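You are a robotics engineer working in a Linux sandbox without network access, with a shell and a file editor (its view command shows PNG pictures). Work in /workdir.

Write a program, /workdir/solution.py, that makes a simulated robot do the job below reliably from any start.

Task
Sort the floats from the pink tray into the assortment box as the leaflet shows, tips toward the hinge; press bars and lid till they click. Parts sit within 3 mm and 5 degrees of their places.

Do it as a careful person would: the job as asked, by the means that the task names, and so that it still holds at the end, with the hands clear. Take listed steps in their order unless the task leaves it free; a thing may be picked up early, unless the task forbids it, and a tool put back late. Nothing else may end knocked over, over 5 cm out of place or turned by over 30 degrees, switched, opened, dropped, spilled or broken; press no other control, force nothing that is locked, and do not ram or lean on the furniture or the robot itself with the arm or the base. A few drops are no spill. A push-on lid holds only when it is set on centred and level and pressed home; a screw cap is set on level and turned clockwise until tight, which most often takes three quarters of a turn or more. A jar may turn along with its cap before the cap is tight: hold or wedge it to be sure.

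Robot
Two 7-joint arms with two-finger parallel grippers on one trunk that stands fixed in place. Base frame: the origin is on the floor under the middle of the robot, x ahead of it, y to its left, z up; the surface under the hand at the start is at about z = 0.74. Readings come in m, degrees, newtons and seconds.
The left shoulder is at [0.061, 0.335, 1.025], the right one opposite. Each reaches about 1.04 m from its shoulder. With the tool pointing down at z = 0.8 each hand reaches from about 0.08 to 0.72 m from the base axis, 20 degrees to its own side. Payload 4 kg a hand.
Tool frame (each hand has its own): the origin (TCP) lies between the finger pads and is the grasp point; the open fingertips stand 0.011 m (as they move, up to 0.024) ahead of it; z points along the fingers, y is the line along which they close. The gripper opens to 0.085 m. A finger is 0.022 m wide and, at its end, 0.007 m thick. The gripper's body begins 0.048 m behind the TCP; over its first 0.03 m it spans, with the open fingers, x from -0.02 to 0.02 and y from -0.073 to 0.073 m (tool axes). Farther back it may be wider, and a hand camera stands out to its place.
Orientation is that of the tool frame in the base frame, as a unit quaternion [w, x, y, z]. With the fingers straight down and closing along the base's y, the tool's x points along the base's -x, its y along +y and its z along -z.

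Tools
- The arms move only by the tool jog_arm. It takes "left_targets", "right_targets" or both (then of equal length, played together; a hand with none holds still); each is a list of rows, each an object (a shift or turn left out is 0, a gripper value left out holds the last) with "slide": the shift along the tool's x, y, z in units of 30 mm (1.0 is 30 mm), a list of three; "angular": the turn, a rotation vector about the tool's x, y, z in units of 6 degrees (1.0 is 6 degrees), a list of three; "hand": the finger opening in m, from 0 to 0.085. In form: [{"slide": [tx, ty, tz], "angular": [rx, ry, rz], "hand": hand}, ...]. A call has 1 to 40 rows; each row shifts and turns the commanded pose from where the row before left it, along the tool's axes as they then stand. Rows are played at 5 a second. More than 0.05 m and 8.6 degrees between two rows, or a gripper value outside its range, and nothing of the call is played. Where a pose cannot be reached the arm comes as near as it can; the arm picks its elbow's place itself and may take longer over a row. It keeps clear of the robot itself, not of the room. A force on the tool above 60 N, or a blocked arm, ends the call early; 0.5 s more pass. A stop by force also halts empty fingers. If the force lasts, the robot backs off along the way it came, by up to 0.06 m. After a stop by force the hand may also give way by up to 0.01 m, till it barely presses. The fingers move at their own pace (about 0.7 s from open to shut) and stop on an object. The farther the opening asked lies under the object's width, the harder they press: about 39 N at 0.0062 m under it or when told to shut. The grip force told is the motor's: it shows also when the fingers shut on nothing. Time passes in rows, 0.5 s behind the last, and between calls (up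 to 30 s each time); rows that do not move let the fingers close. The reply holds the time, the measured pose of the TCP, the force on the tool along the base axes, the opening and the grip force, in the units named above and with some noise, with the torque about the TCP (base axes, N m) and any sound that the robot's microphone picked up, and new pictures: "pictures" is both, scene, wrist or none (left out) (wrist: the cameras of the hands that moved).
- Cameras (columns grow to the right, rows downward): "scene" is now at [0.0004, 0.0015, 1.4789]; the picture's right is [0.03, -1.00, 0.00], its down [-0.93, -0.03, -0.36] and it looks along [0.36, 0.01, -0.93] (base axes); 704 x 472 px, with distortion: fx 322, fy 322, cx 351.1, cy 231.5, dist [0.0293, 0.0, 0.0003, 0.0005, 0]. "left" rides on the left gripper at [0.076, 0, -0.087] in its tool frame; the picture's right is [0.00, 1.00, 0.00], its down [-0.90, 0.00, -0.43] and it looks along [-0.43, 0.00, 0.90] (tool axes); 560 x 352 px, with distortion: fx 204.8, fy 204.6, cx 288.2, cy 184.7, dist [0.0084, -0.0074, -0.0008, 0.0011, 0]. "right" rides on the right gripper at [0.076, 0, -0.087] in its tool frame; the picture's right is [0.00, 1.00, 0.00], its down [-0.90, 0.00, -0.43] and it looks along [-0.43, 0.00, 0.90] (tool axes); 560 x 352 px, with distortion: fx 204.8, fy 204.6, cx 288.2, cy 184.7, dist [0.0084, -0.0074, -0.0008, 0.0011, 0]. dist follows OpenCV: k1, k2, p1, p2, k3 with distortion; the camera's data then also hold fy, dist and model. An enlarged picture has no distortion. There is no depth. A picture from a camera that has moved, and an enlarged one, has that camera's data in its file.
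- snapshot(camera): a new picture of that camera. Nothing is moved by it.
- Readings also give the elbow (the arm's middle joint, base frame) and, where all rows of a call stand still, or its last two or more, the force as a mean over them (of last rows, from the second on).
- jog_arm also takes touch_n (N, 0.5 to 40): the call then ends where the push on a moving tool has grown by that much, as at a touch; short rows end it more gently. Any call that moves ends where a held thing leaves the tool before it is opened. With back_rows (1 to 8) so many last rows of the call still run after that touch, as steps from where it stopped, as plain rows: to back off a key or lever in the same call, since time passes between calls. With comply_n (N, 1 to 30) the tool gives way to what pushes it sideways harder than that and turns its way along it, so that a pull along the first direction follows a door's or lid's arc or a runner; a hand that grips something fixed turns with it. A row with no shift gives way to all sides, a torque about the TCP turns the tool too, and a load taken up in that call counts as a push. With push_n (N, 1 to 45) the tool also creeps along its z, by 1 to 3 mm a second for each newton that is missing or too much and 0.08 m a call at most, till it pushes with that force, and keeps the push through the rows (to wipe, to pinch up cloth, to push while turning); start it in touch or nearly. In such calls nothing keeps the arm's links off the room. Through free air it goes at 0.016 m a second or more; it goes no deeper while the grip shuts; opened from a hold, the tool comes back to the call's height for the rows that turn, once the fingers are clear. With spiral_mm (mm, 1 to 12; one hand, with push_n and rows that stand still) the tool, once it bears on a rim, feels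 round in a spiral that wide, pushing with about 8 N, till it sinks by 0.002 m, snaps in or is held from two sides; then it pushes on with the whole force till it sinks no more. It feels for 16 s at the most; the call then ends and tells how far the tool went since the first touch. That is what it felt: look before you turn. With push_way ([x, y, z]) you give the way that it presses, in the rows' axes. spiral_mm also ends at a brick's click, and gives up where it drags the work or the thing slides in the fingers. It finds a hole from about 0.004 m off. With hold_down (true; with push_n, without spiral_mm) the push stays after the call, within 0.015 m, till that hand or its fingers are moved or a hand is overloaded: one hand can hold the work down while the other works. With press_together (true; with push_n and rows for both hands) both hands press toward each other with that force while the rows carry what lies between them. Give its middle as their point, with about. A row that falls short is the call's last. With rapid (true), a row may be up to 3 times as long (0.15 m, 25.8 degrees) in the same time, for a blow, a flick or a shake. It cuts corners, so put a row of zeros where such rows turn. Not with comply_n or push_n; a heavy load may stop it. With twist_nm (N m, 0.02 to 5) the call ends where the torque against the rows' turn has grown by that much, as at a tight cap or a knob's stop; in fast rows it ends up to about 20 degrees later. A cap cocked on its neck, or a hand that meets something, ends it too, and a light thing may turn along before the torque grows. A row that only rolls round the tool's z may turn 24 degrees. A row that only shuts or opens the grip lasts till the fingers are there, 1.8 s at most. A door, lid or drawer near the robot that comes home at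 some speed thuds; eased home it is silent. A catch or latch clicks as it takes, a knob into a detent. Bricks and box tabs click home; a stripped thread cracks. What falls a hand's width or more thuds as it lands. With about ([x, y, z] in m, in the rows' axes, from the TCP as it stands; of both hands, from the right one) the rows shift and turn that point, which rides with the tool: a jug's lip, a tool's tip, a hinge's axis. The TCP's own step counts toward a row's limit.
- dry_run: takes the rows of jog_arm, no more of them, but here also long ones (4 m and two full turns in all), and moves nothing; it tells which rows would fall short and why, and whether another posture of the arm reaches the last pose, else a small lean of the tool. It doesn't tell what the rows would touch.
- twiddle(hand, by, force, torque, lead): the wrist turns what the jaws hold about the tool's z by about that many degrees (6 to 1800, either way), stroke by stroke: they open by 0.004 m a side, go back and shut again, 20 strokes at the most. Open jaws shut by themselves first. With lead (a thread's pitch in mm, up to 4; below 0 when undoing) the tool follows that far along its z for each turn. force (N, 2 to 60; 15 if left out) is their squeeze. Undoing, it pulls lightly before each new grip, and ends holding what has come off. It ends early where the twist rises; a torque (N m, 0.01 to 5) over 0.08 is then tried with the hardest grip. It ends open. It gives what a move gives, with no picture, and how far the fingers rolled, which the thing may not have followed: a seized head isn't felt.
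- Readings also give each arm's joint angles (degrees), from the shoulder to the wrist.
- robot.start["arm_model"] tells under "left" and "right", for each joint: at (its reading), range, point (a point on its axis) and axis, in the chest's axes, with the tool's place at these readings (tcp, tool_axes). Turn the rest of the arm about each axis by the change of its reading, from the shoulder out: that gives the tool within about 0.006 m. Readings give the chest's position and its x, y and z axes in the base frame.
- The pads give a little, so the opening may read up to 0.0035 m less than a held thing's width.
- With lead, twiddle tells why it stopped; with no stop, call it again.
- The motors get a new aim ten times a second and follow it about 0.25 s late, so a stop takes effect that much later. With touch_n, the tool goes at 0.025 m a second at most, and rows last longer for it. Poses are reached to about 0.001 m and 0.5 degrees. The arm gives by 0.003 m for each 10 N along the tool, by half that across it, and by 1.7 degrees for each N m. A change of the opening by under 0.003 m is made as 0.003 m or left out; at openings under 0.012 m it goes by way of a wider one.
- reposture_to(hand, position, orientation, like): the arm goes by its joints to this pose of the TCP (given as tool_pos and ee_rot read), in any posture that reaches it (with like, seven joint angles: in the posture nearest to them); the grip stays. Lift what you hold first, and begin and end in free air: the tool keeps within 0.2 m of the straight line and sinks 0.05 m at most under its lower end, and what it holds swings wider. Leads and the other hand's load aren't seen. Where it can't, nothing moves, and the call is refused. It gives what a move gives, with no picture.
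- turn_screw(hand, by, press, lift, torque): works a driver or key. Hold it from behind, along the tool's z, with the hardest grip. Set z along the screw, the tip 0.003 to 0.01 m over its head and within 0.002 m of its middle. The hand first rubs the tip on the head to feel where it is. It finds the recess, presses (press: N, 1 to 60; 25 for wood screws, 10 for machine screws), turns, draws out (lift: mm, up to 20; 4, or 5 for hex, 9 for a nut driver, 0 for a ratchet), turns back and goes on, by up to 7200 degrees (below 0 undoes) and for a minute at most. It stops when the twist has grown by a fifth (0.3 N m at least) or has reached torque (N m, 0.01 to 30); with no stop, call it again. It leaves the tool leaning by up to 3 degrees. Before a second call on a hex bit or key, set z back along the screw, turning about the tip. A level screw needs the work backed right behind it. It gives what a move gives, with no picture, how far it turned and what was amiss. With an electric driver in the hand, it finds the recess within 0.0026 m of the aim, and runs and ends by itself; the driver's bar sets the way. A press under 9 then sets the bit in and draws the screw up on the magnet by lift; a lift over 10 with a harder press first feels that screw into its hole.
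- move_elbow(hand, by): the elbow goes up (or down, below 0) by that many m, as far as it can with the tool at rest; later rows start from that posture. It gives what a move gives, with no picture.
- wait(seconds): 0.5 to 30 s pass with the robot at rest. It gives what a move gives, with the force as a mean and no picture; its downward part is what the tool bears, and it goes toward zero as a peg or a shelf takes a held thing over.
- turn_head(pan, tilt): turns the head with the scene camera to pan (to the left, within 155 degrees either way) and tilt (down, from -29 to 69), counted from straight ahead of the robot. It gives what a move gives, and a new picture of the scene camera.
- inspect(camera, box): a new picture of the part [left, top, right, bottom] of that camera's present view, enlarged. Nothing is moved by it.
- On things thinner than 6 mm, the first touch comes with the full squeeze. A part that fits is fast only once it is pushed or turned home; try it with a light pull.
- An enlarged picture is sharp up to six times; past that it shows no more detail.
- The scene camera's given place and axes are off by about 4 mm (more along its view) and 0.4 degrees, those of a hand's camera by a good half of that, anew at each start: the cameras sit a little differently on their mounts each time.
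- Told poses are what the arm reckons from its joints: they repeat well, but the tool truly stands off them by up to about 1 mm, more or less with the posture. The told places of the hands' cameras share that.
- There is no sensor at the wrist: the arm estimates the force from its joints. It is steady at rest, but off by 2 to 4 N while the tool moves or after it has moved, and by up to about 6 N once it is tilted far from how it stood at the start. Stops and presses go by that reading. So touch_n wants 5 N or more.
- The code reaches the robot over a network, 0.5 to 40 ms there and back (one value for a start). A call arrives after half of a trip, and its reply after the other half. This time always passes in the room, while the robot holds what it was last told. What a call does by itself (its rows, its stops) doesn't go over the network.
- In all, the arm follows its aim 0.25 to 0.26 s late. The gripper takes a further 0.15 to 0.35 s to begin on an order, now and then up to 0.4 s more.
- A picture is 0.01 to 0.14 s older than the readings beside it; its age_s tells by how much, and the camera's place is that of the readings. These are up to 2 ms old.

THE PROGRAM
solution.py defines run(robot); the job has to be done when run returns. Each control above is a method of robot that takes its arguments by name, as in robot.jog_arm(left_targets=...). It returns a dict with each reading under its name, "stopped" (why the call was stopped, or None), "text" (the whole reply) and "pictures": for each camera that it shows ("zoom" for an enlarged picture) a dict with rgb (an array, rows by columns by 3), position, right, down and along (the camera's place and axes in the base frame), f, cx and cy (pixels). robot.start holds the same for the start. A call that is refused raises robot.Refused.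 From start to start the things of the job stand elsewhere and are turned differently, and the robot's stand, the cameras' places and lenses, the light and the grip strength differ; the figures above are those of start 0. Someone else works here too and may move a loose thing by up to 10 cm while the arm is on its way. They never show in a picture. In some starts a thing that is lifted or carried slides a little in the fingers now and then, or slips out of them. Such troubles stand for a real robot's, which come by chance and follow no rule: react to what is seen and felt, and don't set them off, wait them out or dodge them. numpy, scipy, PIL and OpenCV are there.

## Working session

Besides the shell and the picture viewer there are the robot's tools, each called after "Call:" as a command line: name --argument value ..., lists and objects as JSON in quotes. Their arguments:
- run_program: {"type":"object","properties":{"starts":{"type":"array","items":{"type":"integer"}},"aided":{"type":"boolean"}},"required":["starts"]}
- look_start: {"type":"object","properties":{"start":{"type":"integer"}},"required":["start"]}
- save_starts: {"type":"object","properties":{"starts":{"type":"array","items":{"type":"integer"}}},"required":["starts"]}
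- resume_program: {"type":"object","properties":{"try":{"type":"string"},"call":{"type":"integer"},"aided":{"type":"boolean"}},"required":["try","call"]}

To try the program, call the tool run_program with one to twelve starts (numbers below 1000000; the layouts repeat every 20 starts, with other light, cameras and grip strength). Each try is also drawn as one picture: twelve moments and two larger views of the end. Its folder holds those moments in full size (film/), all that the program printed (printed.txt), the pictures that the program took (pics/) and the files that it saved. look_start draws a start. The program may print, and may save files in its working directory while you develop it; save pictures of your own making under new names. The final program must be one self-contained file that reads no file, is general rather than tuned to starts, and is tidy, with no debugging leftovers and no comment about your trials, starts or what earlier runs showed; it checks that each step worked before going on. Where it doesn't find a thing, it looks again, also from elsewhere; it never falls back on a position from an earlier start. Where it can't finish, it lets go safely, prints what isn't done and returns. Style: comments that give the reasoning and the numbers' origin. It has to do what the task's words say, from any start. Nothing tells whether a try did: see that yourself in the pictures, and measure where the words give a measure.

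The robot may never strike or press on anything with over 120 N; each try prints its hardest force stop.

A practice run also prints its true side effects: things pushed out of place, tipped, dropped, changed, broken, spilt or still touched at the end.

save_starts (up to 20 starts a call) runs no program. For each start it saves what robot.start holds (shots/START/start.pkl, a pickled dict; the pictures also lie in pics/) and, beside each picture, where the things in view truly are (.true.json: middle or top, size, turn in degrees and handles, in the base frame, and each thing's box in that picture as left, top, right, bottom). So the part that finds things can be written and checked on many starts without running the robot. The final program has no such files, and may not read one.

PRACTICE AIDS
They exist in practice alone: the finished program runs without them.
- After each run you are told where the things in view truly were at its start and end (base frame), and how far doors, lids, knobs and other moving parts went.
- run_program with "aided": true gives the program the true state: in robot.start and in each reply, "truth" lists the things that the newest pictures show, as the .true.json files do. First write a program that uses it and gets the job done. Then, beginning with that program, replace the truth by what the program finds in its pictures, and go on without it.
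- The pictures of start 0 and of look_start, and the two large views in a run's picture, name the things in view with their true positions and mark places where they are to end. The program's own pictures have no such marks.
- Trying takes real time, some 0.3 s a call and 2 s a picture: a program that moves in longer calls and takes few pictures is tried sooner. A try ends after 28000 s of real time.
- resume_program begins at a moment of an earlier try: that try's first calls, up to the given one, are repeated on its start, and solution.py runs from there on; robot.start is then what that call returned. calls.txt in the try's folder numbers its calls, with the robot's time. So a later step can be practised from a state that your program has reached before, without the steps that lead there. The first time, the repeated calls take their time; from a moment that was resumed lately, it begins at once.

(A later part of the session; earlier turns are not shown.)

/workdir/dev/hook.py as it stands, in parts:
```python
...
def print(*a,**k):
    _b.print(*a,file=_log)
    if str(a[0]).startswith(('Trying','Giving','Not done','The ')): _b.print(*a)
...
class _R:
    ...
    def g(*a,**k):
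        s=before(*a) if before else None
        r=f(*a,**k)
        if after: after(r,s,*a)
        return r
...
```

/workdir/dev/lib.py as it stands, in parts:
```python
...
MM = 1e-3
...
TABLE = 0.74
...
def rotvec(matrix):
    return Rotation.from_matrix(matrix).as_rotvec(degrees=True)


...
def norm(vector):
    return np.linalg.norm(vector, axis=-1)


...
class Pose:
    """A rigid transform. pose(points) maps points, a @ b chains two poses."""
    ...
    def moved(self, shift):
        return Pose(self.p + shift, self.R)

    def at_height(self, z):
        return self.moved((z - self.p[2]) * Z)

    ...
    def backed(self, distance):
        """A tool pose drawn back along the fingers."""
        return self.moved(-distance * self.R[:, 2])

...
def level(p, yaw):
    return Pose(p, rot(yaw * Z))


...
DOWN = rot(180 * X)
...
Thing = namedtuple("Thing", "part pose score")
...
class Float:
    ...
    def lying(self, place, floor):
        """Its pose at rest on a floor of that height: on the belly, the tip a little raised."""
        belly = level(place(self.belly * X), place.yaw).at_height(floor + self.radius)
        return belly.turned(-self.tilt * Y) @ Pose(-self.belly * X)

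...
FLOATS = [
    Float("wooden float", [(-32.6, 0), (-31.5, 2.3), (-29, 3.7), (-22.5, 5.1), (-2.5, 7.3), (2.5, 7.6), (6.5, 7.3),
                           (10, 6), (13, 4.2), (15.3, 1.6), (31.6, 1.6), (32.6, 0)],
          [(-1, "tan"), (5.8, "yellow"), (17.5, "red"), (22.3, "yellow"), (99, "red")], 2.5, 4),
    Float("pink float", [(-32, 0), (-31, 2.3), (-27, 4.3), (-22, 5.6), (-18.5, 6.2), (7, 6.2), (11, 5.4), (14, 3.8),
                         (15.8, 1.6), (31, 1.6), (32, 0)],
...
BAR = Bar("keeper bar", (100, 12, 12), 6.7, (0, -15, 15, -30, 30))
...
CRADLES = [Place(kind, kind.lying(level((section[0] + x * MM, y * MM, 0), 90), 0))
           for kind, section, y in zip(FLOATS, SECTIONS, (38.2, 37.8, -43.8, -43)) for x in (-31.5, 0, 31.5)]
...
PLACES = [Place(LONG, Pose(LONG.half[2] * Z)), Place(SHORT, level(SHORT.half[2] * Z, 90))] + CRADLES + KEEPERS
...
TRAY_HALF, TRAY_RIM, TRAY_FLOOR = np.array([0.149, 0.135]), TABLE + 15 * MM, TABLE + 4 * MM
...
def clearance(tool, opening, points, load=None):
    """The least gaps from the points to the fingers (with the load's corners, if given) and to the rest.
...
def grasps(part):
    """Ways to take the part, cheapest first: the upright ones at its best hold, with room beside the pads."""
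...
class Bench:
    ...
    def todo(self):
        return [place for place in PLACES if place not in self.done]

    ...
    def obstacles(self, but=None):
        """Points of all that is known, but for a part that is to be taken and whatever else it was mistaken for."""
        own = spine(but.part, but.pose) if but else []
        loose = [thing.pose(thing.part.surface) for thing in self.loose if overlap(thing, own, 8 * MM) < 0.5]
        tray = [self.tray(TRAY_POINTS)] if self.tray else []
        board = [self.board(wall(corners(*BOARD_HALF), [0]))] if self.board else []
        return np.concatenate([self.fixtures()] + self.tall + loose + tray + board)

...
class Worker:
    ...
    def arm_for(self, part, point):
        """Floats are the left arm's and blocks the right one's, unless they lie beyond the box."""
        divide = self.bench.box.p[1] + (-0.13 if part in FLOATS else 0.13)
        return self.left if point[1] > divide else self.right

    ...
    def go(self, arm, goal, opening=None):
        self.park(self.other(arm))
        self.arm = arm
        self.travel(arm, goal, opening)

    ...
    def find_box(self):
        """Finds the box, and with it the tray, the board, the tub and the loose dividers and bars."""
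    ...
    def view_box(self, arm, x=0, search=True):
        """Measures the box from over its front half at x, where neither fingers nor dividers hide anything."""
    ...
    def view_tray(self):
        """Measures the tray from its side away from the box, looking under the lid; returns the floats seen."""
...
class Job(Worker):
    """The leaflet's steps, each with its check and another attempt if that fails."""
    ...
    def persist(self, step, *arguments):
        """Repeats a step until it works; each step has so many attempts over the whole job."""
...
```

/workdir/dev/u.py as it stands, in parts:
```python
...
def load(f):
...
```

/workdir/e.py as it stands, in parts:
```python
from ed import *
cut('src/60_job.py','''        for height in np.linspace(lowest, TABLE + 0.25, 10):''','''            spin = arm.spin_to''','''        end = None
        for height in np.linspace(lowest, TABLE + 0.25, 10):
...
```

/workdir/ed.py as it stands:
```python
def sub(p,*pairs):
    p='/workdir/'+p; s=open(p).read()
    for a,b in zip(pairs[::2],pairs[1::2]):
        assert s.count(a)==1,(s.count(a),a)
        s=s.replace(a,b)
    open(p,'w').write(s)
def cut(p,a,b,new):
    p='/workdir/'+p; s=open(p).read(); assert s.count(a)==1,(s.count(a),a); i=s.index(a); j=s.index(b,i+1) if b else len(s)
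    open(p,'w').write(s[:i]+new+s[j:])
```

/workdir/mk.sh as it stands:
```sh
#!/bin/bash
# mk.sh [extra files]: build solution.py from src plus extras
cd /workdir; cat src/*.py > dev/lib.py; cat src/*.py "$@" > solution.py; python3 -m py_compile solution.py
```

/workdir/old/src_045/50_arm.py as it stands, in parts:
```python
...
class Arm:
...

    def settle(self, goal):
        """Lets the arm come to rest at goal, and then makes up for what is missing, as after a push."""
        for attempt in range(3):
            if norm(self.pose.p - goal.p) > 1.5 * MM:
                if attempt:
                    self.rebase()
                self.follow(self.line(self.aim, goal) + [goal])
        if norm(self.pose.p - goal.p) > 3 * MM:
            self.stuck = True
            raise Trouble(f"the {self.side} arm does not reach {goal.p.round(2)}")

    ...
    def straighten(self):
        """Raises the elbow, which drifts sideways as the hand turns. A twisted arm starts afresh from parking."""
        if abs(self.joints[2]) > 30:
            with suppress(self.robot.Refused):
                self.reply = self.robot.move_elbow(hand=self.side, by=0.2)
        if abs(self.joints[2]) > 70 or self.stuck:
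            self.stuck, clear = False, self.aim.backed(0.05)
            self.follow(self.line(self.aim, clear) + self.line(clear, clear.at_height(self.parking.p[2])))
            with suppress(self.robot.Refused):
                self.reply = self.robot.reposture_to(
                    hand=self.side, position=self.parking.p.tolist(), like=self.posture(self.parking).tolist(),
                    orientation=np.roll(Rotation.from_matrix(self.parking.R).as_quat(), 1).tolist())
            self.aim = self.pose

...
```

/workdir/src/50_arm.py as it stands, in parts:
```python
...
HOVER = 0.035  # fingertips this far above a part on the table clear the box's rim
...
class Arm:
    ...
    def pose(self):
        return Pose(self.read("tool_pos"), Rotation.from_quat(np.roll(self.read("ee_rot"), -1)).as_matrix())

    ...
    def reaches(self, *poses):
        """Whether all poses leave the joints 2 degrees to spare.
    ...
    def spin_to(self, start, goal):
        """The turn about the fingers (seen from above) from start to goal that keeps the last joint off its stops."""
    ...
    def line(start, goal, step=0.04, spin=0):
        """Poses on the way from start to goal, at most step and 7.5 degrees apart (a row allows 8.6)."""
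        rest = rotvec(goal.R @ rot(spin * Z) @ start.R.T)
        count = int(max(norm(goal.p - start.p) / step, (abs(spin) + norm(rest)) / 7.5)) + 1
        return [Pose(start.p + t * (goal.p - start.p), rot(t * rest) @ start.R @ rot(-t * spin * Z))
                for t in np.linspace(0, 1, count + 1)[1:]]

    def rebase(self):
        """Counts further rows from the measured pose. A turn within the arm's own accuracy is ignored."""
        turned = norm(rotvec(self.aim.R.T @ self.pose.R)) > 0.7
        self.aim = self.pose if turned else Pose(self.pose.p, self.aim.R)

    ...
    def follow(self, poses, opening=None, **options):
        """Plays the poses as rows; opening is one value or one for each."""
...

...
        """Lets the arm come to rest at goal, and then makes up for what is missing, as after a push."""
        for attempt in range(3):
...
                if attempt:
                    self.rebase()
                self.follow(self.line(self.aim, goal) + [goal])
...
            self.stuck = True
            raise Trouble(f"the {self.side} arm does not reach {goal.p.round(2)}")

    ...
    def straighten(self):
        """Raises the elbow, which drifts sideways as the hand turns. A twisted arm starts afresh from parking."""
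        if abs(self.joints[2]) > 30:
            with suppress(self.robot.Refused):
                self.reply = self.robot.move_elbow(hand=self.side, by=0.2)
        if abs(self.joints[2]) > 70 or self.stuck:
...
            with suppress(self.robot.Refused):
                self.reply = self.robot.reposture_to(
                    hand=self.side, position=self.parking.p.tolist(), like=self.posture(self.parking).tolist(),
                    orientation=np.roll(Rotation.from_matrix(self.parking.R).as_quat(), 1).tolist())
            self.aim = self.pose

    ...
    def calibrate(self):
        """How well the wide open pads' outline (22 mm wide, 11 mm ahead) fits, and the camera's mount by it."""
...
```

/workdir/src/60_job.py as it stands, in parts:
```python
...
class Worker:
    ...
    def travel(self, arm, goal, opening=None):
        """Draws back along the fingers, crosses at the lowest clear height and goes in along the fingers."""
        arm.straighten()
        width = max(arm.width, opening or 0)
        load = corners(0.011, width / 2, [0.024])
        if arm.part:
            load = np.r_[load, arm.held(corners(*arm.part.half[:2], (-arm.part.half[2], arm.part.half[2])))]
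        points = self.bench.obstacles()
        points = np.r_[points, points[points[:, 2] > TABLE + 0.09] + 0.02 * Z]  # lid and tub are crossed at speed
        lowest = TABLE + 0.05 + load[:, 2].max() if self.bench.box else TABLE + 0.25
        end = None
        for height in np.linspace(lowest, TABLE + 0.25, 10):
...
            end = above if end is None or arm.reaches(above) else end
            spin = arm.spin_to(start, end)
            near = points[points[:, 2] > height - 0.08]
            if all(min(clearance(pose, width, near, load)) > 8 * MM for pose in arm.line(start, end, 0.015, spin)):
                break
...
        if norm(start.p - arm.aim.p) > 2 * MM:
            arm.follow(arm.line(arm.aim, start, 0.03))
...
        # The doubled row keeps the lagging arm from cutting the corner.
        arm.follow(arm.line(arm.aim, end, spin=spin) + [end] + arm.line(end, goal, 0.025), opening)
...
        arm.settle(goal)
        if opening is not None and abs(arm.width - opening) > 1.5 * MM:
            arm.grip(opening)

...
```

```bash
cd /workdir && grep -c "def raised" src/50_arm.py && python3 - <<'E'
from ed import *
cut('src/60_job.py','''        end = None
        for height in np.linspace(lowest''','''        if opening is not None and abs(arm.width - opening)''','''        end = None
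        for height in np.linspace(lowest, TABLE + 0.25, 10):
            start, above = arm.raised(arm.aim, height), arm.raised(goal, height)
            end = above if end is None or arm.reaches(above) else end
            spin = arm.spin_to(start, end)
            near = points[points[:, 2] > height - 0.08]
            if all(min(clearance(pose, width, near, load)) > 8 * MM for pose in arm.line(start, end, 0.015, spin)):
                break
        # Only the planned way is known to be clear, so an arm that falls short must not take a short cut.
        if norm(start.p - arm.aim.p) > 2 * MM:
            arm.follow(arm.line(arm.aim, start, 0.03))
            arm.settle(start, 6 * MM)
        # The doubled row keeps the lagging arm from cutting the corner.
        arm.follow(arm.line(arm.aim, end, spin=spin) + [end] + arm.line(end, goal, 0.025), opening)
        if norm(arm.pose.p - goal.p) > 0.02:
            arm.settle(end, 6 * MM)
        arm.settle(goal)
''')
cut('src/50_arm.py','''    def settle(self, goal):''','''            self.stuck = True''','''    def settle(self, goal, play=1.5 * MM):
        """Lets the arm come to rest at goal, and then makes up for what is missing, as after a push."""
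        for attempt in range(3):
            if norm(self.pose.p - goal.p) > play:
                if attempt:
                    self.rebase()
                self.follow(self.line(self.aim, goal) + [goal])
        if norm(self.pose.p - goal.p) > 2 * play:
''')
sub('src/50_arm.py','''            self.stuck, clear = False, self.aim.backed(0.05)
            self.follow(self.line(self.aim, clear) + self.line(clear, clear.at_height(self.parking.p[2])))
''','''            self.stuck, clear = False, self.raised(self.aim, self.aim.p[2] + 0.05)
            self.follow(self.line(self.aim, clear))
            self.follow(self.line(self.aim, level(clear.p, clear.yaw).at_height(self.parking.p[2]) @ Pose(R=DOWN)))
''')
E
./mk.sh; sed -n '/def travel/,/def park/p' src/60_job.py; cat dev/t219.py; cat dev/orange2.py | head -30
```

```text
1
    def travel(self, arm, goal, opening=None):
        """Draws back along the fingers, crosses at the lowest clear height and goes in along the fingers."""
        arm.straighten()
        width = max(arm.width, opening or 0)
        load = corners(0.011, width / 2, [0.024])
        if arm.part:
            load = np.r_[load, arm.held(corners(*arm.part.half[:2], (-arm.part.half[2], arm.part.half[2])))]
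        points = self.bench.obstacles()
        points = np.r_[points, points[points[:, 2] > TABLE + 0.09] + 0.02 * Z]  # lid and tub are crossed at speed
        lowest = TABLE + 0.05 + load[:, 2].max() if self.bench.box else TABLE + 0.25
        end = None
        for height in np.linspace(lowest, TABLE + 0.25, 10):
            start, above = arm.raised(arm.aim, height), arm.raised(goal, height)
            end = above if end is None or arm.reaches(above) else end
            spin = arm.spin_to(start, end)
            near = points[points[:, 2] > height - 0.08]
            if all(min(clearance(pose, width, near, load)) > 8 * MM for pose in arm.line(start, end, 0.015, spin)):
                break
        # Only the planned way is known to be clear, so an arm that falls short must not take a short cut.
        if norm(start.p - arm.aim.p) > 2 * MM:
            arm.follow(arm.line(arm.aim, start, 0.03))
            arm.settle(start, 6 * MM)
        # The doubled row keeps the lagging arm from cutting the corner.
        arm.follow(arm.line(arm.aim, end, spin=spin) + [end] + arm.line(end, goal, 0.025), opening)
        if norm(arm.pose.p - goal.p) > 0.02:
            arm.settle(end, 6 * MM)
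        arm.settle(goal)
        if opening is not None and abs(arm.width - opening) > 1.5 * MM:
            arm.grip(opening)

    def park(self, arm):
from u import *
far,near,held=(pic('036_start219',n) for n in (120,123,132))
F=SHORT.fallen
t=best(SHORT.find(far,np.array([.47,-.18,TABLE]),(.15,.15))); print(t.part is F,P(t.pose),t.score)
t=F.fit([far,near],t.pose,(2,2,2,.2,3,3)); t=F.fit([near],t.pose,(.5,1,0,0,0,1)); print(P(t.pose),t.score)
print([F.top_side(v,t.pose) for v in (far,near)], P(near.tool),P(held.tool))
ims=[]
for up in (28,31,35,38):
    e=t.pose.moved(up*MM*Z); h=F.fit_held(held,e); print(up,P(e.inv()@h.pose),h.score,F.top_side(held,h.pose))
    rows=[held.sample(h.pose([[(x*MM,s*y*MM,0) for x in range(-7,8)] for y in range(5,11)])).mean(0) for s in (1,-1)]
    print([norm(r-np.median(r,0)).round() for r in rows])
    im=show(held,[h],1.5); w=big(held,1.5)[1]
    for s in (1,-1): draw(im,w,h.pose(corners(7*MM,2.5*MM)+s*7.5*MM*Y),(255,0,0))
    ims.append(im)
sheet(ims,2)

def _w(self):
    b=self.bench; self.calibrate(self.left); self.park(self.right); self.find_box(); self.view_box(self.left)
    PLACES[:]=CRADLES[9:]+CRADLES[6:9]; co=b.cradle_of
    for r in range(4):
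        group=PLACES[:3] if r<3 else PLACES[3:]
        def force(n): b.done=list(group[:n]); b.loose=[t for t in b.loose if not within(b.box,BOX_HALF,t.pose.p)]; b.shaken=False; self.tries.clear(); b.doubts.clear()
        def grab(place):
            force(3); b.done.remove(place); b.loose.append(Thing(place.part,b.box@place.pose,1)); return self.pick(place)[0]
        for k,place in enumerate(group):
            force(k); self.install(place)
        for k,place in enumerate(group):
            print('== straight',k)
            try: self.set_straight(grab(place),place)
            except Trouble as t: print('Trying',t)
            force(3); self.check_box(place)
        b.cradle_of=lambda t:None
        for k,place in enumerate(group*(r<2)):
            print('== out',k); arm=grab(place); arm.move(arm.aim.backed(HOVER),8*MM); self.put_back(arm)
        b.cradle_of=co
Job.work=_w
```

Call:
save_starts --starts '[230]'

```text
shots/230: start.pkl, pics/000_scene.true.json, pics/000_right.true.json, pics/000_left.true.json
```

```bash
cd /workdir && python3 - <<'E'
import pickle,json,numpy as np
s=pickle.load(open('shots/230/start.pkl','rb'))
extra=json.loads(json.dumps({k:s[k] for k in('arm_model','chest position','chest axes')},default=lambda a:np.asarray(a).tolist()))
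open('dev/res230.py','w').write('''

_EXTRA=%r
def _w(self):
    b=self.bench
    for arm in self.arms: self.calibrate(arm)
    b.done=list(PLACES[:12]); note=b.note_box; b.note_box=lambda p:setattr(b,'box',p)
    self.find_box(); self.view_box(self.left); b.note_box=note
    self.view_tray(); self.tray_home=b.tray.moved(-0.12*Y)
    b.vacated=[Thing(FLOATS[0],FLOATS[0].lying(b.tray@level((x,y,0),0),TRAY_FLOOR),1) for x in(-.086,.086) for y in(-.08,-.027,.027,.08)]
    while b.todo[0] in CRADLES: self.persist(self.install,b.todo[0])
Job.work=_w
_run=run
def run(robot):
    class R:
        Refused=robot.Refused
        start={**_EXTRA,**robot.wait(seconds=.5),'pictures':{s:robot.snapshot(camera=s)['pictures'][s] for s in('left','right')}}
        def __getattr__(s,k): return getattr(robot,k)
    _run(R())
'''%extra)
E
./mk.sh dev/hook.py dev/res230.py
```

```text
(no output)
```

Call:
resume_program --try "045_start230" --call 536 --aided true

```text
start 230: the program ran to its end; ended at 1173 s after 129 calls; force stops 0; side effects: none; picture: runs/050_start230/film.png
truly, at the start (base frame, m): assortment box middle [0.456, 0.007, 0.757], turned -5.0 degrees; big wooden float middle [0.558, 0.181, 0.751], turned -9.0 degrees; big wooden float middle [0.562, 0.291, 0.751], turned 10.0 degrees; big wooden float middle [0.385, 0.188, 0.751], turned -171.0 degrees; big pink float middle [0.559, 0.236, 0.75], turned 168.0 degrees; big pink float middle [0.564, 0.346, 0.75], turned -9.0 degrees; big pink float middle [0.388, 0.243, 0.75], turned 5.0 degrees; big lime float middle [0.478, 0.349, 0.751], turned 175.0 degrees; big lime float middle [0.39, 0.298, 0.751], turned 176.0 degrees; big lime float middle [0.391, 0.353, 0.751], turned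 -18.0 degrees; big orange float middle [0.474, 0.295, 0.753], turned -5.0 degrees; big orange float middle [0.47, 0.185, 0.753], turned -15.0 degrees; big orange float middle [0.472, 0.239, 0.753], turned 12.0 degrees; long divider middle [0.472, -0.195, 0.761], turned 0.0 degrees; short divider middle [0.472, -0.235, 0.761], turned 0.0 degrees; keeper bar middle [0.463, -0.489, 0.746], turned 170.0 degrees
truly, at the end (base frame, m): assortment box middle [0.458, 0.005, 0.757], turned -5.0 degrees; big wooden float middle [0.435, 0.046, 0.75], turned 84.0 degrees; big wooden float middle [0.371, 0.052, 0.75], turned 85.0 degrees; big wooden float middle [0.403, 0.051, 0.75], turned 84.0 degrees; big pink float middle [0.488, 0.041, 0.749], turned 85.0 degrees; big pink float middle [0.519, 0.039, 0.749], turned 85.0 degrees; big pink float middle [0.551, 0.035, 0.749], turned 85.0 degrees; big lime float middle [0.397, -0.032, 0.75], turned 86.0 degrees; big lime float middle [0.428, -0.036, 0.75], turned 87.0 degrees; big lime float middle [0.365, -0.03, 0.75], turned 86.0 degrees; big orange float middle [0.482, -0.039, 0.752], turned 82.0 degrees; big orange float middle [0.544, -0.043, 0.752], turned 83.0 degrees; big orange float middle [0.512, -0.042, 0.752], turned 84.0 degrees; long divider middle [0.459, 0.006, 0.756], turned -5.0 degrees; short divider middle [0.459, 0.005, 0.756], turned -95.0 degrees; keeper bar middle [0.463, -0.489, 0.746], turned 170.0 degrees
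Not done: keeper bar, keeper bar, keeper bar, keeper bar, lid
```

```bash
cd /workdir && head -6 runs/050_start230/log.txt; sed -n '/== install/,$p' runs/050_start230/log.txt | grep -v "chk\|fit_box\|  view" | head -70 | cut -c1-170
```

```text
   jog#1 l 7  t940 [606.8 291.3 990.3] y-168 w18.5 g0 F [ 1.   0.2 -0.7] j [  9  54   8 166]  
   jog#2 l 12  t943 [ 398.2  548.6 1061.2] y-120 w85.2 g0 F [ 0.8 -1.1 -0.5] j [-18  13  18 157]  
   jog#3 l 2  t944 [ 398.2  548.6 1061.2] y-120 w85.2 g0 F [ 0.7 -1.  -0.5] j [-18  13  18 157]  
   jog#4 l 2  t945 [ 400.3  549.6 1060.1] y-120 w85.2 g0 F [-0.3 -0.9  0.5] j [-18  13  18 157]  
  view v001_calibrate
  calib left 1.00 (1.7 0.2 -4.0|0.1 0.1 0.0)
== install 12 orange float #35 real 45
   jog#36 l 25  t1004 [475.9 369.7 880.7] y-76 w85.2 g0 F [0.4 1.7 0.9] j [-16  27 -15  71]  
   jog#37 l 2  t1005 [475.9 369.7 880.8] y-76 w85.2 g0 F [0.4 1.7 0.9] j [-16  27 -15  71]  
   jog#38 l 2  t1006 [474.6 368.5 882.1] y-76 w85.2 g0 F [0.3 1.1 0.6] j [-16  27 -15  71]  
   seen + orange float (475.0 369.8 751.9|1.3 -6.9 15.2) 0.79 err [-1.   0.8 -1.1] 0
   seen + orange float (475.6 350.6 751.8|0.1 -7.0 -1.8) 0.77 err [-0.4  0.6 -1.2] 0
  grasp ('(3.9 9.9 21.5|-1.5 -157.8 34.0)', 29, False, np.float64(31.8))
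   jog#40 l 40  t1016 [478.3 399.2 815.2] y-170 w29.3 g0 F [ 0.7 -0.5  0.6] j [   0   48   39 -131]  
   jog#41 l 2  t1017 [476.4 395.5 806. ] y-170 w29.3 g0 F [1.6 1.6 1. ] j [   0   49   39 -130]  
  fit pick orange float (475.2 369.5 753.2|1.3 -6.8 15.1) 0.83 d (0.4 -0.3 1.2|-0.0 0.1 -0.1) err [-0.8  0.5  0.2] 0
  fit pick orange float (475.4 369.4 752.8|0.9 -7.0 15.2) 0.85 d (0.1 -0.1 0.0|-0.0 -0.0 0.1) err [-0.6  0.4 -0.2] 0
   jog#43 l 12 {'touch_n': 6} t1020 [473.8 379.9 774.9] y-170 w29.3 g0 F [0.8 1.5 0.5] j [   1   51   38 -127]  
   jog#44 l 1  t1021 [473.8 381.1 776.9] y-170 w29.3 g0 F [0.9 0.9 0.7] j [   0   51   38 -127]  
   jog#45 l 1  t1022 [473.8 381.1 777. ] y-170 w20.4 g0 F [1.  1.  0.6] j [   0   51   38 -127]  
   jog#46 l 2 {'touch_n': 6} t1023 [473.7 379.9 774.8] y-170 w20.4 g0 F [1.2 0.5 1.1] j [   1   51   38 -127]  
   jog#47 l 1  t1025 [473.7 379.7 775.2] y-170 w15.1 g3 F [0.5 0.6 1.1] j [   0   51   38 -127] stopped in row 1 (left hand): the held thing left the tool; the commanded 
   jog#48 l 1  t1026 [473.7 379.8 775.1] y-170 w15.1 g2 F [0.6 0.7 1.1] j [   0   51   38 -127]  
   jog#49 l 5  t1027 [476.9 395.3 806.8] y-170 w15.1 g3 F [1.4 0.  1. ] j [   0   49   40 -129]  
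 - put_back  #49 real 67
   elbow [-12.1, 44.9, 19.5, 97.6, -37.8, 64.4, -139.9] [0.4771, 0.395, 0.8068] 1028.9
   jog#51 l 1  t1030 [479.7 408.2 833. ] y-170 w15.1 g3 F [ 0.6  1.  -0.5] j [ -12   42   20 -141]  
   jog#52 l 7  t1032 [388.3 337.2 809.8] y173 w15.1 g3 F [0.7 0.4 1.7] j [  -6   38   17 -129]  
   jog#53 l 24 {'touch_n': 6} t1037 [388.7 337.1 775.3] y173 w15.1 g2 F [2.2 0.8 1.8] j [  -7   42   14 -127]  
   jog#54 l 1  t1038 [388.5 337.  773.9] y173 w18.0 g0 F [1.9 0.2 0.5] j [  -8   42   14 -127]  
   jog#55 l 5  t1040 [396.7 350.7 805.9] y173 w18.0 g0 F [ 0.7  1.9 -0.4] j [  -8   39   16 -129]  
== install 12 orange float #55 real 80
 - check_box 12 orange float #55 real 80
   jog#56 l 7  t1042 [437.2 422.5 968.8] y173 w18.0 g0 F [-0.2 -0.5  0.3] j [ -11   31   22 -136]  
   jog#57 l 40  t1051 [520.4  51.6 969. ] y-95 w18.0 g0 F [0.  0.6 1. ] j [ 10  39 -39  46]  
   jog#58 l 5  t1053 [520.9  52.2 872.5] y-95 w18.0 g0 F [0.9 0.5 0.7] j [ 10  45 -37  42]  
   jog#59 l 2  t1054 [520.9  52.2 872.3] y-95 w18.0 g0 F [0.9 0.6 0.7] j [ 10  45 -37  42]  
   jog#60 l 2  t1055 [519.3  50.9 873.4] y-95 w18.0 g0 F [-0.1  0.8 -0.9] j [ 11  45 -37  42]  
   seen - pink float (487.0 41.9 749.2|0.0 0.0 85.2) 0.95 err [-0.   0.9  0.2] 0
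   seen - pink float (550.0 35.9 749.2|0.0 0.0 84.4) 0.94 err [0.  0.9 0.2] -1
   seen - pink float (517.9 39.8 749.2|0.0 0.0 84.3) 0.94 err [-0.1  0.8  0.2] 0
   seen - orange float (479.4 -37.6 752.0|5.2 -5.6 82.4) 0.92 err [-0.6  1.4 -0. ] 0
   seen - lime float (426.1 -33.9 750.2|2.9 -3.3 84.7) 0.91 err [-0.9  1.1  0.2] -1
   seen - lime float (395.5 -30.1 750.2|2.9 -3.3 84.4) 0.91 err [0.5 1.9 0.2] -1
   seen - wooden float (402.4 52.5 750.4|2.9 -3.2 83.3) 0.90 err [0.4 1.5 0.4] -1
   seen - wooden float (370.8 53.9 750.4|2.9 -3.3 84.3) 0.89 err [-0.2  0.9  0.4] -1
   seen - lime float (363.4 -27.5 750.1|2.9 -3.3 84.6) 0.89 err [0.4 1.5 0.1] -1
   seen - wooden float (433.7 48.0 750.4|3.0 -3.2 83.0) 0.88 err [-0.3  1.   0.4] -1
   seen - orange float (512.8 -6.6 751.5|-0.1 -7.0 1.8) 0.52 err [32.8 32.4 -0.5] -80
   seen - lime float (412.1 1.4 750.1|5.8 -0.5 166.0) 0.46 err [17.1 33.4  0.1] 81
   seen - lime float (399.3 57.7 750.2|6.1 -0.3 174.5) 0.45 err [ 4.3 89.7  0.2] 90
   seen - long divider (457.3 7.0 755.6|-0.3 0.0 174.7) 1.00 err [-0.7  1.  -0.4] -0
   seen - short divider (455.8 6.2 752.5|-0.2 -0.0 -95.0) 0.80 err [-1.2  0.2 -3.5] -0
   elbow [26.9, 40.1, -7.2, 82.0, 5.4, 58.1, 59.8] [0.5185, 0.0516, 0.873] 1061.4
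   jog#63 l 5  t1063 [402.9  62.  873.1] y-95 w18.0 g0 F [0.9 0.3 0.9] j [31 29 -8 51]  
   seen - orange float (479.0 -37.7 751.9|4.6 -6.1 82.5) 0.98 err [-1.   1.3 -0.1] 1
   seen - pink float (486.5 41.8 749.2|0.0 0.0 84.5) 0.95 err [-0.5  0.8  0.2] -0
   seen - pink float (517.5 39.7 749.2|0.0 0.0 84.0) 0.94 err [-0.5  0.7  0.2] -0
   seen - pink float (549.9 35.8 749.2|0.0 0.0 84.4) 0.94 err [-0.1  0.8  0.2] -1
   seen - lime float (395.0 -30.2 750.2|2.9 -3.3 84.7) 0.93 err [0.  1.8 0.2] -0
   seen - lime float (363.1 -27.5 750.1|2.9 -3.3 85.2) 0.92 err [0.1 1.5 0.1] -1
   seen - wooden float (433.5 47.7 750.4|2.9 -3.2 83.6) 0.89 err [-0.5  0.7  0.4] -0
   seen - lime float (425.9 -34.3 750.2|3.2 -3.0 86.0) 0.86 err [-1.1  0.7  0.2] 0
   seen - wooden float (370.4 53.5 750.4|2.9 -3.3 84.8) 0.85 err [-0.6  0.5  0.4] -0
   seen - wooden float (402.0 52.4 750.4|2.9 -3.2 83.7) 0.83 err [0.  1.4 0.4] -0
   seen - orange float (508.9 -6.6 751.1|-0.2 -7.0 2.8) 0.52 err [28.9 32.4 -0.9] -79
   seen - lime float (407.5 54.9 750.0|0.4 -4.0 1.6) 0.52 err [12.5 86.9  0. ] -83
   seen - lime float (375.7 57.4 750.1|0.2 -4.0 7.3) 0.51 err [12.7 86.4  0.1] -79
   seen - lime float (405.8 0.4 750.3|6.3 0.0 179.5) 0.46 err [10.8 32.4  0.3] -85
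   seen - long divider (457.4 6.7 756.2|0.3 -0.0 174.8) 1.00 err [-0.6  0.7  0.2] -0
   seen - short divider (456.2 7.8 758.7|-0.0 -0.0 -95.4) 0.80 err [-0.8  1.8  2.7] -0
   seen - keeper bar* (417.0 57.8 759.6|4.8 -3.1 85.1) 0.43 err [-46.  546.8  13.6] -85
   jog#65 l 4  t1069 [402.8  62.2 970.6] y-95 w18.0 g0 F [ 1.1  1.  -0.2] j [ 30  21 -10  53]  
   jog#66 l 30  t1076 [384.7 326.6 881.4] y88 w18.0 g0 F [-0.1  2.8  1. ] j [ 23  17  28 -74]  
   jog#67 l 2  t1077 [384.8 326.5 881.9] y88 w18.0 g0 F [-0.2  2.8  1.2] j [ 23  17  28 -74]  
   jog#68 l 2  t1078 [387.1 326.5 882.6] y88 w18.0 g0 F [-0.1  0.5  1.4] j [ 23  17  28 -74]  
```

```bash
cd /workdir && cat > dev/lean.py <<'E'


def _w(self):
    b=self.bench
    for arm in self.arms: self.calibrate(arm)
    self.find_box(); self.view_tray()
    rng=np.random.default_rng(int(b.box.p[0]*1e5)); n=0; R=0
    while n<24:
        part=[FLOATS[3],BAR][rng.random()<.35]; p=b.box.p+rng.uniform(-1,1,3)*(.22,.4,0); p[2]=TABLE+.025
        arm=self.arm_for(part,p); g=grasps(part); g=g[rng.integers(len(g))]; tool=level(p,rng.uniform(0,360))@g.tool
        f,bd=clearance(tool,g.opening,b.obstacles())
        if f<-3*MM or bd<4*MM or not arm.reaches(tool,tool.backed(HOVER)): continue
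        h=tool.backed(HOVER); righted=norm(rotvec(arm.raised(h,TABLE+.25).R@h.R.T))>1
        if not righted and rng.random()<.75: continue
        n+=1; R+=righted; print('== pose',n,arm.side,h.p/MM,h.R[:,2],'righted',righted)
        try: self.go(arm,h,g.opening)
        except Trouble as t: print('Trying in %d:'%n,t)
        self.tries.clear(); self.persist(self.view_box,arm)
    print('The drill is over; righted',R)
    b.done=list(PLACES)
Job.work=_w
E
./mk.sh dev/hook.py dev/lean.py
```

```text
(no output)
```

Call:
run_program --starts '[230,222,235,227,231,239]' --aided true

```text
start 230: the program ran to its end; ended at 473 s after 222 calls; force stops 0; side effects: none; picture: runs/051_start230/film.png
truly, at the start (base frame, m): assortment box middle [0.456, 0.007, 0.757], turned -5.0 degrees; big wooden float middle [0.558, 0.181, 0.751], turned -9.0 degrees; big wooden float middle [0.562, 0.291, 0.751], turned 10.0 degrees; big wooden float middle [0.385, 0.188, 0.751], turned -171.0 degrees; big pink float middle [0.559, 0.236, 0.75], turned 168.0 degrees; big pink float middle [0.564, 0.346, 0.75], turned -9.0 degrees; big pink float middle [0.388, 0.243, 0.75], turned 5.0 degrees; big lime float middle [0.478, 0.349, 0.751], turned 175.0 degrees; big lime float middle [0.39, 0.298, 0.751], turned 176.0 degrees; big lime float middle [0.391, 0.353, 0.751], turned -18.0 degrees; big orange float middle [0.474, 0.295, 0.753], turned -5.0 degrees; big orange float middle [0.47, 0.185, 0.753], turned -15.0 degrees; big orange float middle [0.472, 0.239, 0.753], turned 12.0 degrees; long divider middle [0.472, -0.195, 0.761], turned 0.0 degrees; short divider middle [0.472, -0.235, 0.761], turned 0.0 degrees; keeper bar middle [0.463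, -0.489, 0.746], turned 170.0 degrees
truly, at the end (base frame, m): assortment box middle [0.456, 0.007, 0.757], turned -5.0 degrees; big wooden float middle [0.558, 0.181, 0.751], turned -9.0 degrees; big wooden float middle [0.562, 0.291, 0.751], turned 10.0 degrees; big wooden float middle [0.385, 0.188, 0.751], turned -171.0 degrees; big pink float middle [0.559, 0.236, 0.75], turned 168.0 degrees; big pink float middle [0.564, 0.346, 0.75], turned -9.0 degrees; big pink float middle [0.388, 0.243, 0.75], turned 5.0 degrees; big lime float middle [0.478, 0.349, 0.751], turned 175.0 degrees; big lime float middle [0.39, 0.298, 0.751], turned 176.0 degrees; big lime float middle [0.391, 0.353, 0.751], turned -18.0 degrees; big orange float middle [0.474, 0.295, 0.753], turned -5.0 degrees; big orange float middle [0.47, 0.185, 0.753], turned -15.0 degrees; big orange float middle [0.472, 0.239, 0.753], turned 12.0 degrees; long divider middle [0.472, -0.195, 0.761], turned 0.0 degrees; short divider middle [0.472, -0.235, 0.761], turned 0.0 degrees; keeper bar middle [0.463, -0.489, 0.746], turned 170.0 degrees
Trying in 19: the left arm does not reach [0.2 0.2 0.8]
The drill is over; righted 12
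Not done: lid

start 222: the program ran to its end; ended at 413 s after 164 calls; force stops 0; side effects: none; picture: runs/051_start222/film.png
truly, at the start (base frame, m): assortment box middle [0.472, 0.11, 0.757], turned 9.0 degrees; big wooden float middle [0.573, 0.283, 0.751], turned -7.0 degrees; big wooden float middle [0.573, 0.393, 0.751], turned 13.0 degrees; big wooden float middle [0.4, 0.283, 0.751], turned -169.0 degrees; big pink float middle [0.573, 0.338, 0.75], turned 170.0 degrees; big pink float middle [0.573, 0.448, 0.75], turned -7.0 degrees; big pink float middle [0.401, 0.338, 0.75], turned 7.0 degrees; big lime float middle [0.487, 0.448, 0.751], turned 177.0 degrees; big lime float middle [0.402, 0.393, 0.751], turned 178.0 degrees; big lime float middle [0.4, 0.448, 0.751], turned -16.0 degrees; big orange float middle [0.485, 0.393, 0.753], turned -3.0 degrees; big orange float middle [0.485, 0.283, 0.753], turned -13.0 degrees; big orange float middle [0.485, 0.337, 0.753], turned 14.0 degrees; long divider middle [0.472, -0.095, 0.761], turned 0.0 degrees; short divider middle [0.472, -0.135, 0.761], turned 0.0 degrees; keeper bar middle [0.418, -0.394, 0.746], turned 83.0 degrees
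truly, at the end (base frame, m): assortment box middle [0.472, 0.11, 0.757], turned 9.0 degrees; big wooden float middle [0.573, 0.283, 0.751], turned -7.0 degrees; big wooden float middle [0.573, 0.393, 0.751], turned 13.0 degrees; big wooden float middle [0.4, 0.283, 0.751], turned -169.0 degrees; big pink float middle [0.573, 0.338, 0.75], turned 170.0 degrees; big pink float middle [0.573, 0.448, 0.75], turned -7.0 degrees; big pink float middle [0.401, 0.338, 0.75], turned 7.0 degrees; big lime float middle [0.487, 0.448, 0.751], turned 177.0 degrees; big lime float middle [0.402, 0.393, 0.751], turned 178.0 degrees; big lime float middle [0.4, 0.448, 0.751], turned -16.0 degrees; big orange float middle [0.485, 0.393, 0.753], turned -3.0 degrees; big orange float middle [0.485, 0.283, 0.753], turned -13.0 degrees; big orange float middle [0.485, 0.337, 0.753], turned 14.0 degrees; long divider middle [0.472, -0.095, 0.761], turned 0.0 degrees; short divider middle [0.472, -0.135, 0.761], turned 0.0 degrees; keeper bar middle [0.418, -0.394, 0.746], turned 83.0 degrees
The drill is over; righted 13
Not done: lid

start 235: the program ran to its end; ended at 476 s after 197 calls; force stops 0; side effects: none; picture: runs/051_start235/film.png
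truly, at the start (base frame, m): assortment box middle [0.536, -0.012, 0.757], turned -17.0 degrees; big wooden float middle [0.623, 0.183, 0.751], turned -7.0 degrees; big wooden float middle [0.623, 0.293, 0.751], turned 13.0 degrees; big wooden float middle [0.45, 0.183, 0.751], turned -169.0 degrees; big pink float middle [0.623, 0.238, 0.75], turned 170.0 degrees; big pink float middle [0.623, 0.348, 0.75], turned -7.0 degrees; big pink float middle [0.451, 0.238, 0.75], turned 7.0 degrees; big lime float middle [0.538, 0.348, 0.751], turned 177.0 degrees; big lime float middle [0.452, 0.293, 0.751], turned 178.0 degrees; big lime float middle [0.45, 0.348, 0.751], turned -16.0 degrees; big orange float middle [0.503, 0.286, 0.753], turned 85.0 degrees; big orange float middle [0.535, 0.183, 0.753], turned -13.0 degrees; big orange float middle [0.535, 0.237, 0.753], turned 14.0 degrees; long divider middle [0.522, -0.195, 0.761], turned 0.0 degrees; short divider middle [0.522, -0.235, 0.761], turned 0.0 degrees; keeper bar middle [0.529, -0.392, 0.75], turned -161.0 degrees
truly, at the end (base frame, m): assortment box middle [0.536, -0.012, 0.757], turned -17.0 degrees; big wooden float middle [0.623, 0.183, 0.751], turned -7.0 degrees; big wooden float middle [0.623, 0.293, 0.751], turned 13.0 degrees; big wooden float middle [0.45, 0.183, 0.751], turned -169.0 degrees; big pink float middle [0.623, 0.238, 0.75], turned 170.0 degrees; big pink float middle [0.623, 0.348, 0.75], turned -7.0 degrees; big pink float middle [0.451, 0.238, 0.75], turned 7.0 degrees; big lime float middle [0.538, 0.348, 0.751], turned 177.0 degrees; big lime float middle [0.452, 0.293, 0.751], turned 178.0 degrees; big lime float middle [0.45, 0.348, 0.751], turned -16.0 degrees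; big orange float middle [0.503, 0.286, 0.753], turned 85.0 degrees; big orange float middle [0.535, 0.183, 0.753], turned -13.0 degrees; big orange float middle [0.535, 0.237, 0.753], turned 14.0 degrees; long divider middle [0.522, -0.195, 0.761], turned 0.0 degrees; short divider middle [0.522, -0.235, 0.761], turned 0.0 degrees; keeper bar middle [0.529, -0.392, 0.75], turned -161.0 degrees
The drill is over; righted 14
Not done: lid

start 227: the program ran to its end; ended at 446 s after 170 calls; force stops 0; side effects: none; picture: runs/051_start227/film.png
truly, at the start (base frame, m): assortment box middle [0.502, 0.029, 0.757], turned -84.0 degrees; big wooden float middle [0.623, 0.233, 0.751], turned -7.0 degrees; big wooden float middle [0.623, 0.343, 0.751], turned 13.0 degrees; big wooden float middle [0.45, 0.233, 0.751], turned -169.0 degrees; big pink float middle [0.623, 0.288, 0.75], turned 170.0 degrees; big pink float middle [0.623, 0.398, 0.75], turned -7.0 degrees; big pink float middle [0.451, 0.288, 0.75], turned 7.0 degrees; big lime float middle [0.538, 0.398, 0.751], turned 177.0 degrees; big lime float middle [0.452, 0.343, 0.751], turned 178.0 degrees; big lime float middle [0.45, 0.398, 0.751], turned -16.0 degrees; big orange float middle [0.535, 0.343, 0.753], turned -3.0 degrees; big orange float middle [0.535, 0.233, 0.753], turned -13.0 degrees; big orange float middle [0.535, 0.287, 0.753], turned 14.0 degrees; long divider middle [0.522, -0.145, 0.761], turned 0.0 degrees; short divider middle [0.522, -0.185, 0.761], turned 0.0 degrees; keeper bar middle [0.671, -0.33, 0.746], turned 94.0 degrees
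truly, at the end (base frame, m): assortment box middle [0.502, 0.029, 0.757], turned -84.0 degrees; big wooden float middle [0.623, 0.233, 0.751], turned -7.0 degrees; big wooden float middle [0.623, 0.343, 0.751], turned 13.0 degrees; big wooden float middle [0.45, 0.233, 0.751], turned -169.0 degrees; big pink float middle [0.623, 0.288, 0.75], turned 170.0 degrees; big pink float middle [0.623, 0.398, 0.75], turned -7.0 degrees; big pink float middle [0.451, 0.288, 0.75], turned 7.0 degrees; big lime float middle [0.538, 0.398, 0.751], turned 177.0 degrees; big lime float middle [0.452, 0.343, 0.751], turned 178.0 degrees; big lime float middle [0.45, 0.398, 0.751], turned -16.0 degrees; big orange float middle [0.535, 0.343, 0.753], turned -3.0 degrees; big orange float middle [0.535, 0.233, 0.753], turned -13.0 degrees; big orange float middle [0.535, 0.287, 0.753], turned 14.0 degrees; long divider middle [0.522, -0.145, 0.761], turned 0.0 degrees; short divider middle [0.522, -0.185, 0.761], turned 0.0 degrees; keeper bar middle [0.671, -0.33, 0.746], turned 94.0 degrees
The drill is over; righted 7
Not done: lid

start 231: the program ran to its end; ended at 497 s after 209 calls; force stops 0; side effects: none; picture: runs/051_start231/film.png
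truly, at the start (base frame, m): assortment box middle [0.326, 0.073, 0.757], turned -84.0 degrees; big wooden float middle [0.475, 0.281, 0.751], turned -8.0 degrees; big wooden float middle [0.477, 0.391, 0.751], turned 12.0 degrees; big wooden float middle [0.302, 0.284, 0.751], turned -170.0 degrees; big pink float middle [0.475, 0.336, 0.75], turned 169.0 degrees; big pink float middle [0.478, 0.446, 0.75], turned -8.0 degrees; big pink float middle [0.304, 0.339, 0.75], turned 6.0 degrees; big lime float middle [0.392, 0.447, 0.751], turned 176.0 degrees; big lime float middle [0.305, 0.394, 0.751], turned 177.0 degrees; big lime float middle [0.305, 0.449, 0.751], turned -17.0 degrees; big orange float middle [0.389, 0.392, 0.753], turned -4.0 degrees; big orange float middle [0.387, 0.283, 0.753], turned -14.0 degrees; big orange float middle [0.404, 0.336, 0.753], turned 40.0 degrees; long divider middle [0.372, -0.095, 0.761], turned 0.0 degrees; short divider middle [0.372, -0.135, 0.761], turned 0.0 degrees; keeper bar middle [0.309, -0.323, 0.746], turned 158.0 degrees
truly, at the end (base frame, m): assortment box middle [0.326, 0.073, 0.757], turned -84.0 degrees; big wooden float middle [0.475, 0.281, 0.751], turned -8.0 degrees; big wooden float middle [0.477, 0.391, 0.751], turned 12.0 degrees; big wooden float middle [0.302, 0.284, 0.751], turned -170.0 degrees; big pink float middle [0.475, 0.336, 0.75], turned 169.0 degrees; big pink float middle [0.478, 0.446, 0.75], turned -8.0 degrees; big pink float middle [0.304, 0.339, 0.75], turned 6.0 degrees; big lime float middle [0.392, 0.447, 0.751], turned 176.0 degrees; big lime float middle [0.305, 0.394, 0.751], turned 177.0 degrees; big lime float middle [0.305, 0.449, 0.751], turned -17.0 degrees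; big orange float middle [0.389, 0.392, 0.753], turned -4.0 degrees; big orange float middle [0.387, 0.283, 0.753], turned -14.0 degrees; big orange float middle [0.404, 0.336, 0.753], turned 40.0 degrees; long divider middle [0.372, -0.095, 0.761], turned 0.0 degrees; short divider middle [0.372, -0.135, 0.761], turned 0.0 degrees; keeper bar middle [0.309, -0.323, 0.746], turned 158.0 degrees
The drill is over; righted 8
Not done: lid

start 239: the program ran to its end; ended at 449 s after 174 calls; force stops 0; side effects: none; picture: runs/051_start239/film.png
truly, at the start (base frame, m): assortment box middle [0.468, 0.03, 0.757], turned 17.0 degrees; big wooden float middle [0.573, 0.233, 0.751], turned -7.0 degrees; big wooden float middle [0.573, 0.343, 0.751], turned 13.0 degrees; big wooden float middle [0.4, 0.233, 0.751], turned -169.0 degrees; big pink float middle [0.573, 0.288, 0.75], turned 170.0 degrees; big pink float middle [0.573, 0.398, 0.75], turned -7.0 degrees; big pink float middle [0.401, 0.288, 0.75], turned 7.0 degrees; big lime float middle [0.488, 0.398, 0.751], turned 177.0 degrees; big lime float middle [0.402, 0.343, 0.751], turned 178.0 degrees; big lime float middle [0.4, 0.398, 0.751], turned -16.0 degrees; big orange float middle [0.499, 0.342, 0.753], turned -122.0 degrees; big orange float middle [0.485, 0.233, 0.753], turned -13.0 degrees; big orange float middle [0.485, 0.287, 0.753], turned 14.0 degrees; long divider middle [0.477, -0.138, 0.761], turned -3.0 degrees; short divider middle [0.475, -0.178, 0.761], turned -3.0 degrees; keeper bar middle [0.41, -0.21, 0.754], turned -6.0 degrees
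truly, at the end (base frame, m): assortment box middle [0.468, 0.03, 0.757], turned 17.0 degrees; big wooden float middle [0.573, 0.233, 0.751], turned -7.0 degrees; big wooden float middle [0.573, 0.343, 0.751], turned 13.0 degrees; big wooden float middle [0.4, 0.233, 0.751], turned -169.0 degrees; big pink float middle [0.573, 0.288, 0.75], turned 170.0 degrees; big pink float middle [0.573, 0.398, 0.75], turned -7.0 degrees; big pink float middle [0.401, 0.288, 0.75], turned 7.0 degrees; big lime float middle [0.488, 0.398, 0.751], turned 177.0 degrees; big lime float middle [0.402, 0.343, 0.751], turned 178.0 degrees; big lime float middle [0.4, 0.398, 0.751], turned -16.0 degrees; big orange float middle [0.499, 0.342, 0.753], turned -122.0 degrees; big orange float middle [0.485, 0.233, 0.753], turned -13.0 degrees; big orange float middle [0.485, 0.287, 0.753], turned 14.0 degrees; long divider middle [0.477, -0.138, 0.761], turned -3.0 degrees; short divider middle [0.475, -0.178, 0.761], turned -3.0 degrees; keeper bar middle [0.41, -0.21, 0.754], turned -6.0 degrees
Trying in 14: the left arm does not reach [ 0.3 -0.1  0.8]
The drill is over; righted 11
Not done: lid
```

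```bash
cd /workdir && cat > val/ends.py <<'E'
import cv2,glob,sys,numpy as np
ims=[]
for d in sorted(glob.glob(f'runs/{sys.argv[1]}_start*')):
    im=cv2.imread(sorted(glob.glob(d+'/film/*.png'))[-1]); h,w=im.shape[:2]
    im=cv2.resize(im[int(.22*h):int(.68*h),int(.15*w):int(.8*w)],(560,265),interpolation=cv2.INTER_CUBIC)
    cv2.putText(im,d.split('start')[1],(5,25),0,.8,(0,0,255),2); ims.append(im)
ims+=[ims[0]*0]*(len(ims)%2)
cv2.imwrite('pics/ends.png',np.vstack([np.hstack(ims[r:r+2]) for r in range(0,len(ims),2)]))
E
python3 val/ends.py 051; sed -n '/== pose 19/,/== pose 20/p' runs/051_start230/log.txt | cut -c1-150; sed -n '/== pose 14/,/== pose 15/p' runs/051_start239/log.txt | cut -c1-150; grep -h "thud\|click" runs/051_*/log.txt | head
```

```text
== pose 19 left [257.1 171.3 801.6] [ 0.7  0.4 -0.6] righted False
   elbow [48.0, 42.1, 6.9, 77.3, -5.2, 60.9, -135.0] [0.4587, 0.0586, 0.8739] 350.0
   jog#166 r 31  t357 [ 401.7 -550.3 1061.1] y120 w19.9 g0 F [ 0.4 -0.5 -0.6] j [-49  15 -21 147]  
   jog#167 r 2  t358 [ 401.6 -550.3 1061.4] y120 w19.9 g0 F [ 0.4 -0.6 -0.5] j [-49  14 -21 147]  
   jog#168 r 2  t359 [ 400.2 -550.2 1059.7] y120 w19.9 g0 F [ 1.   0.  -0.6] j [-49  14 -21 147]  
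   jog#169 l 15  t362 [321.3 351.4 935.4] y-131 w28.8 g0 F [ 0.1  1.4 -0.8] j [-67 -24 -54 166]  
   jog#170 l 7  t362 [321.3 349.3 934.4] y-131 w28.8 g0 F [0.4 0.5 0.5] j [-67 -25 -56 165]  
   jog#171 l 7  t363 [321.5 346.7 934.5] y-131 w28.8 g0 F [-0.7  1.2 -0.1] j [-67 -25 -56 165]  
   jog#172 l 7  t364 [321.4 344.5 933.9] y-131 w28.8 g0 F [ 0.1  0.3 -1.1] j [-65 -25 -56 161]  
Trying in 19: the left arm does not reach [0.2 0.2 0.8]
   elbow [-45.9, -15.3, -49.9, 145.0, 7.2, 22.4, 121.8] [0.3211, 0.3449, 0.9338] 366.2
   jog#174 l 2  t367 [298.6 332.6 983.7] y-131 w28.8 g0 F [ 0.5  0.8 -0.1] j [-29 -25 -33 129]  
   jog#175 l 4  t369 [ 298.   333.4 1060.5] y-131 w28.8 g0 F [ 1.3  1.2 -0.8] j [-27  -9 -21 137]  
   jog#177 l 17  t374 [460.7  56.6 872.4] y-95 w28.8 g0 F [0.9 0.5 0.8] j [ 25  35 -13  52]  
  view v028_view_box
  fit_box box (456.0 8.5 742.8|0.0 0.0 -5.0) 4.00 err [  0.    1.5 -14.2] 0
== pose 20 right [ 353.9 -197.8  801.6] [-0.5  0.6 -0.6] righted True
== pose 14 left [299.9 -70.4 811.5] [ 0.7 -0.  -0.7] righted False
   jog#98 r 28  t248 [ 399.2 -549.8 1059.8] y120 w22.9 g0 F [-0.9  2.4  1.9] j [-30  13   3 153]  
   jog#99 l 33  t258 [264.6 -68.3 848.5] y43 w23.3 g0 F [-1.   0.5  1.3] j [  99   37   13 -175]  
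   jog#100 l 3  t259 [227.5 -67.6 892.2] y43 w23.3 g0 F [-1.4  0.6 -0.8] j [  99   31    5 -171]  
   jog#101 l 4  t260 [269.  -69.5 845.8] y43 w23.3 g0 F [-0.5  0.1 -0.2] j [  99   37   13 -175]  
   jog#102 l 3  t261 [269.  -69.5 846.3] y43 w23.3 g0 F [-0.7  0.  -0.3] j [  99   37   13 -175]  
   jog#103 l 3  t261 [268.9 -69.5 846.3] y43 w23.3 g0 F [-0.8  0.  -0.3] j [  99   37   13 -175]  
Trying in 14: the left arm does not reach [ 0.3 -0.1  0.8]
   jog#104 l 2  t262 [223.7 -66.7 896.3] y43 w23.3 g0 F [-1.3  0.8 -0.6] j [ 100   30    5 -171]  
   jog#105 l 6  t264 [ 224.2  -66.9 1060.1] y43 w23.3 g0 F [-2.3  0.8 -0.1] j [  57   17  -13 -114]  
   jog#107 l 17  t282 [450.8  77.  873.8] y-73 w23.3 g0 F [-0.8  0.1  1.8] j [ 25  32 -10  34]  
   jog#108 l 2  t283 [450.9  77.3 874.1] y-73 w23.3 g0 F [-0.8  0.2  2. ] j [ 25  32 -10  34]  
   jog#109 l 2  t284 [453.   78.5 873.1] y-73 w23.3 g0 F [-1.   0.2  1.4] j [ 25  32 -10  34]  
  view v021_view_box
  fit_box box (468.4 30.5 742.8|0.0 0.0 17.2) 4.00 err [  0.4   0.5 -14.2] 0
== pose 15 left [641.8 377.1 811.8] [-0.2  0.5 -0.8] righted True
```

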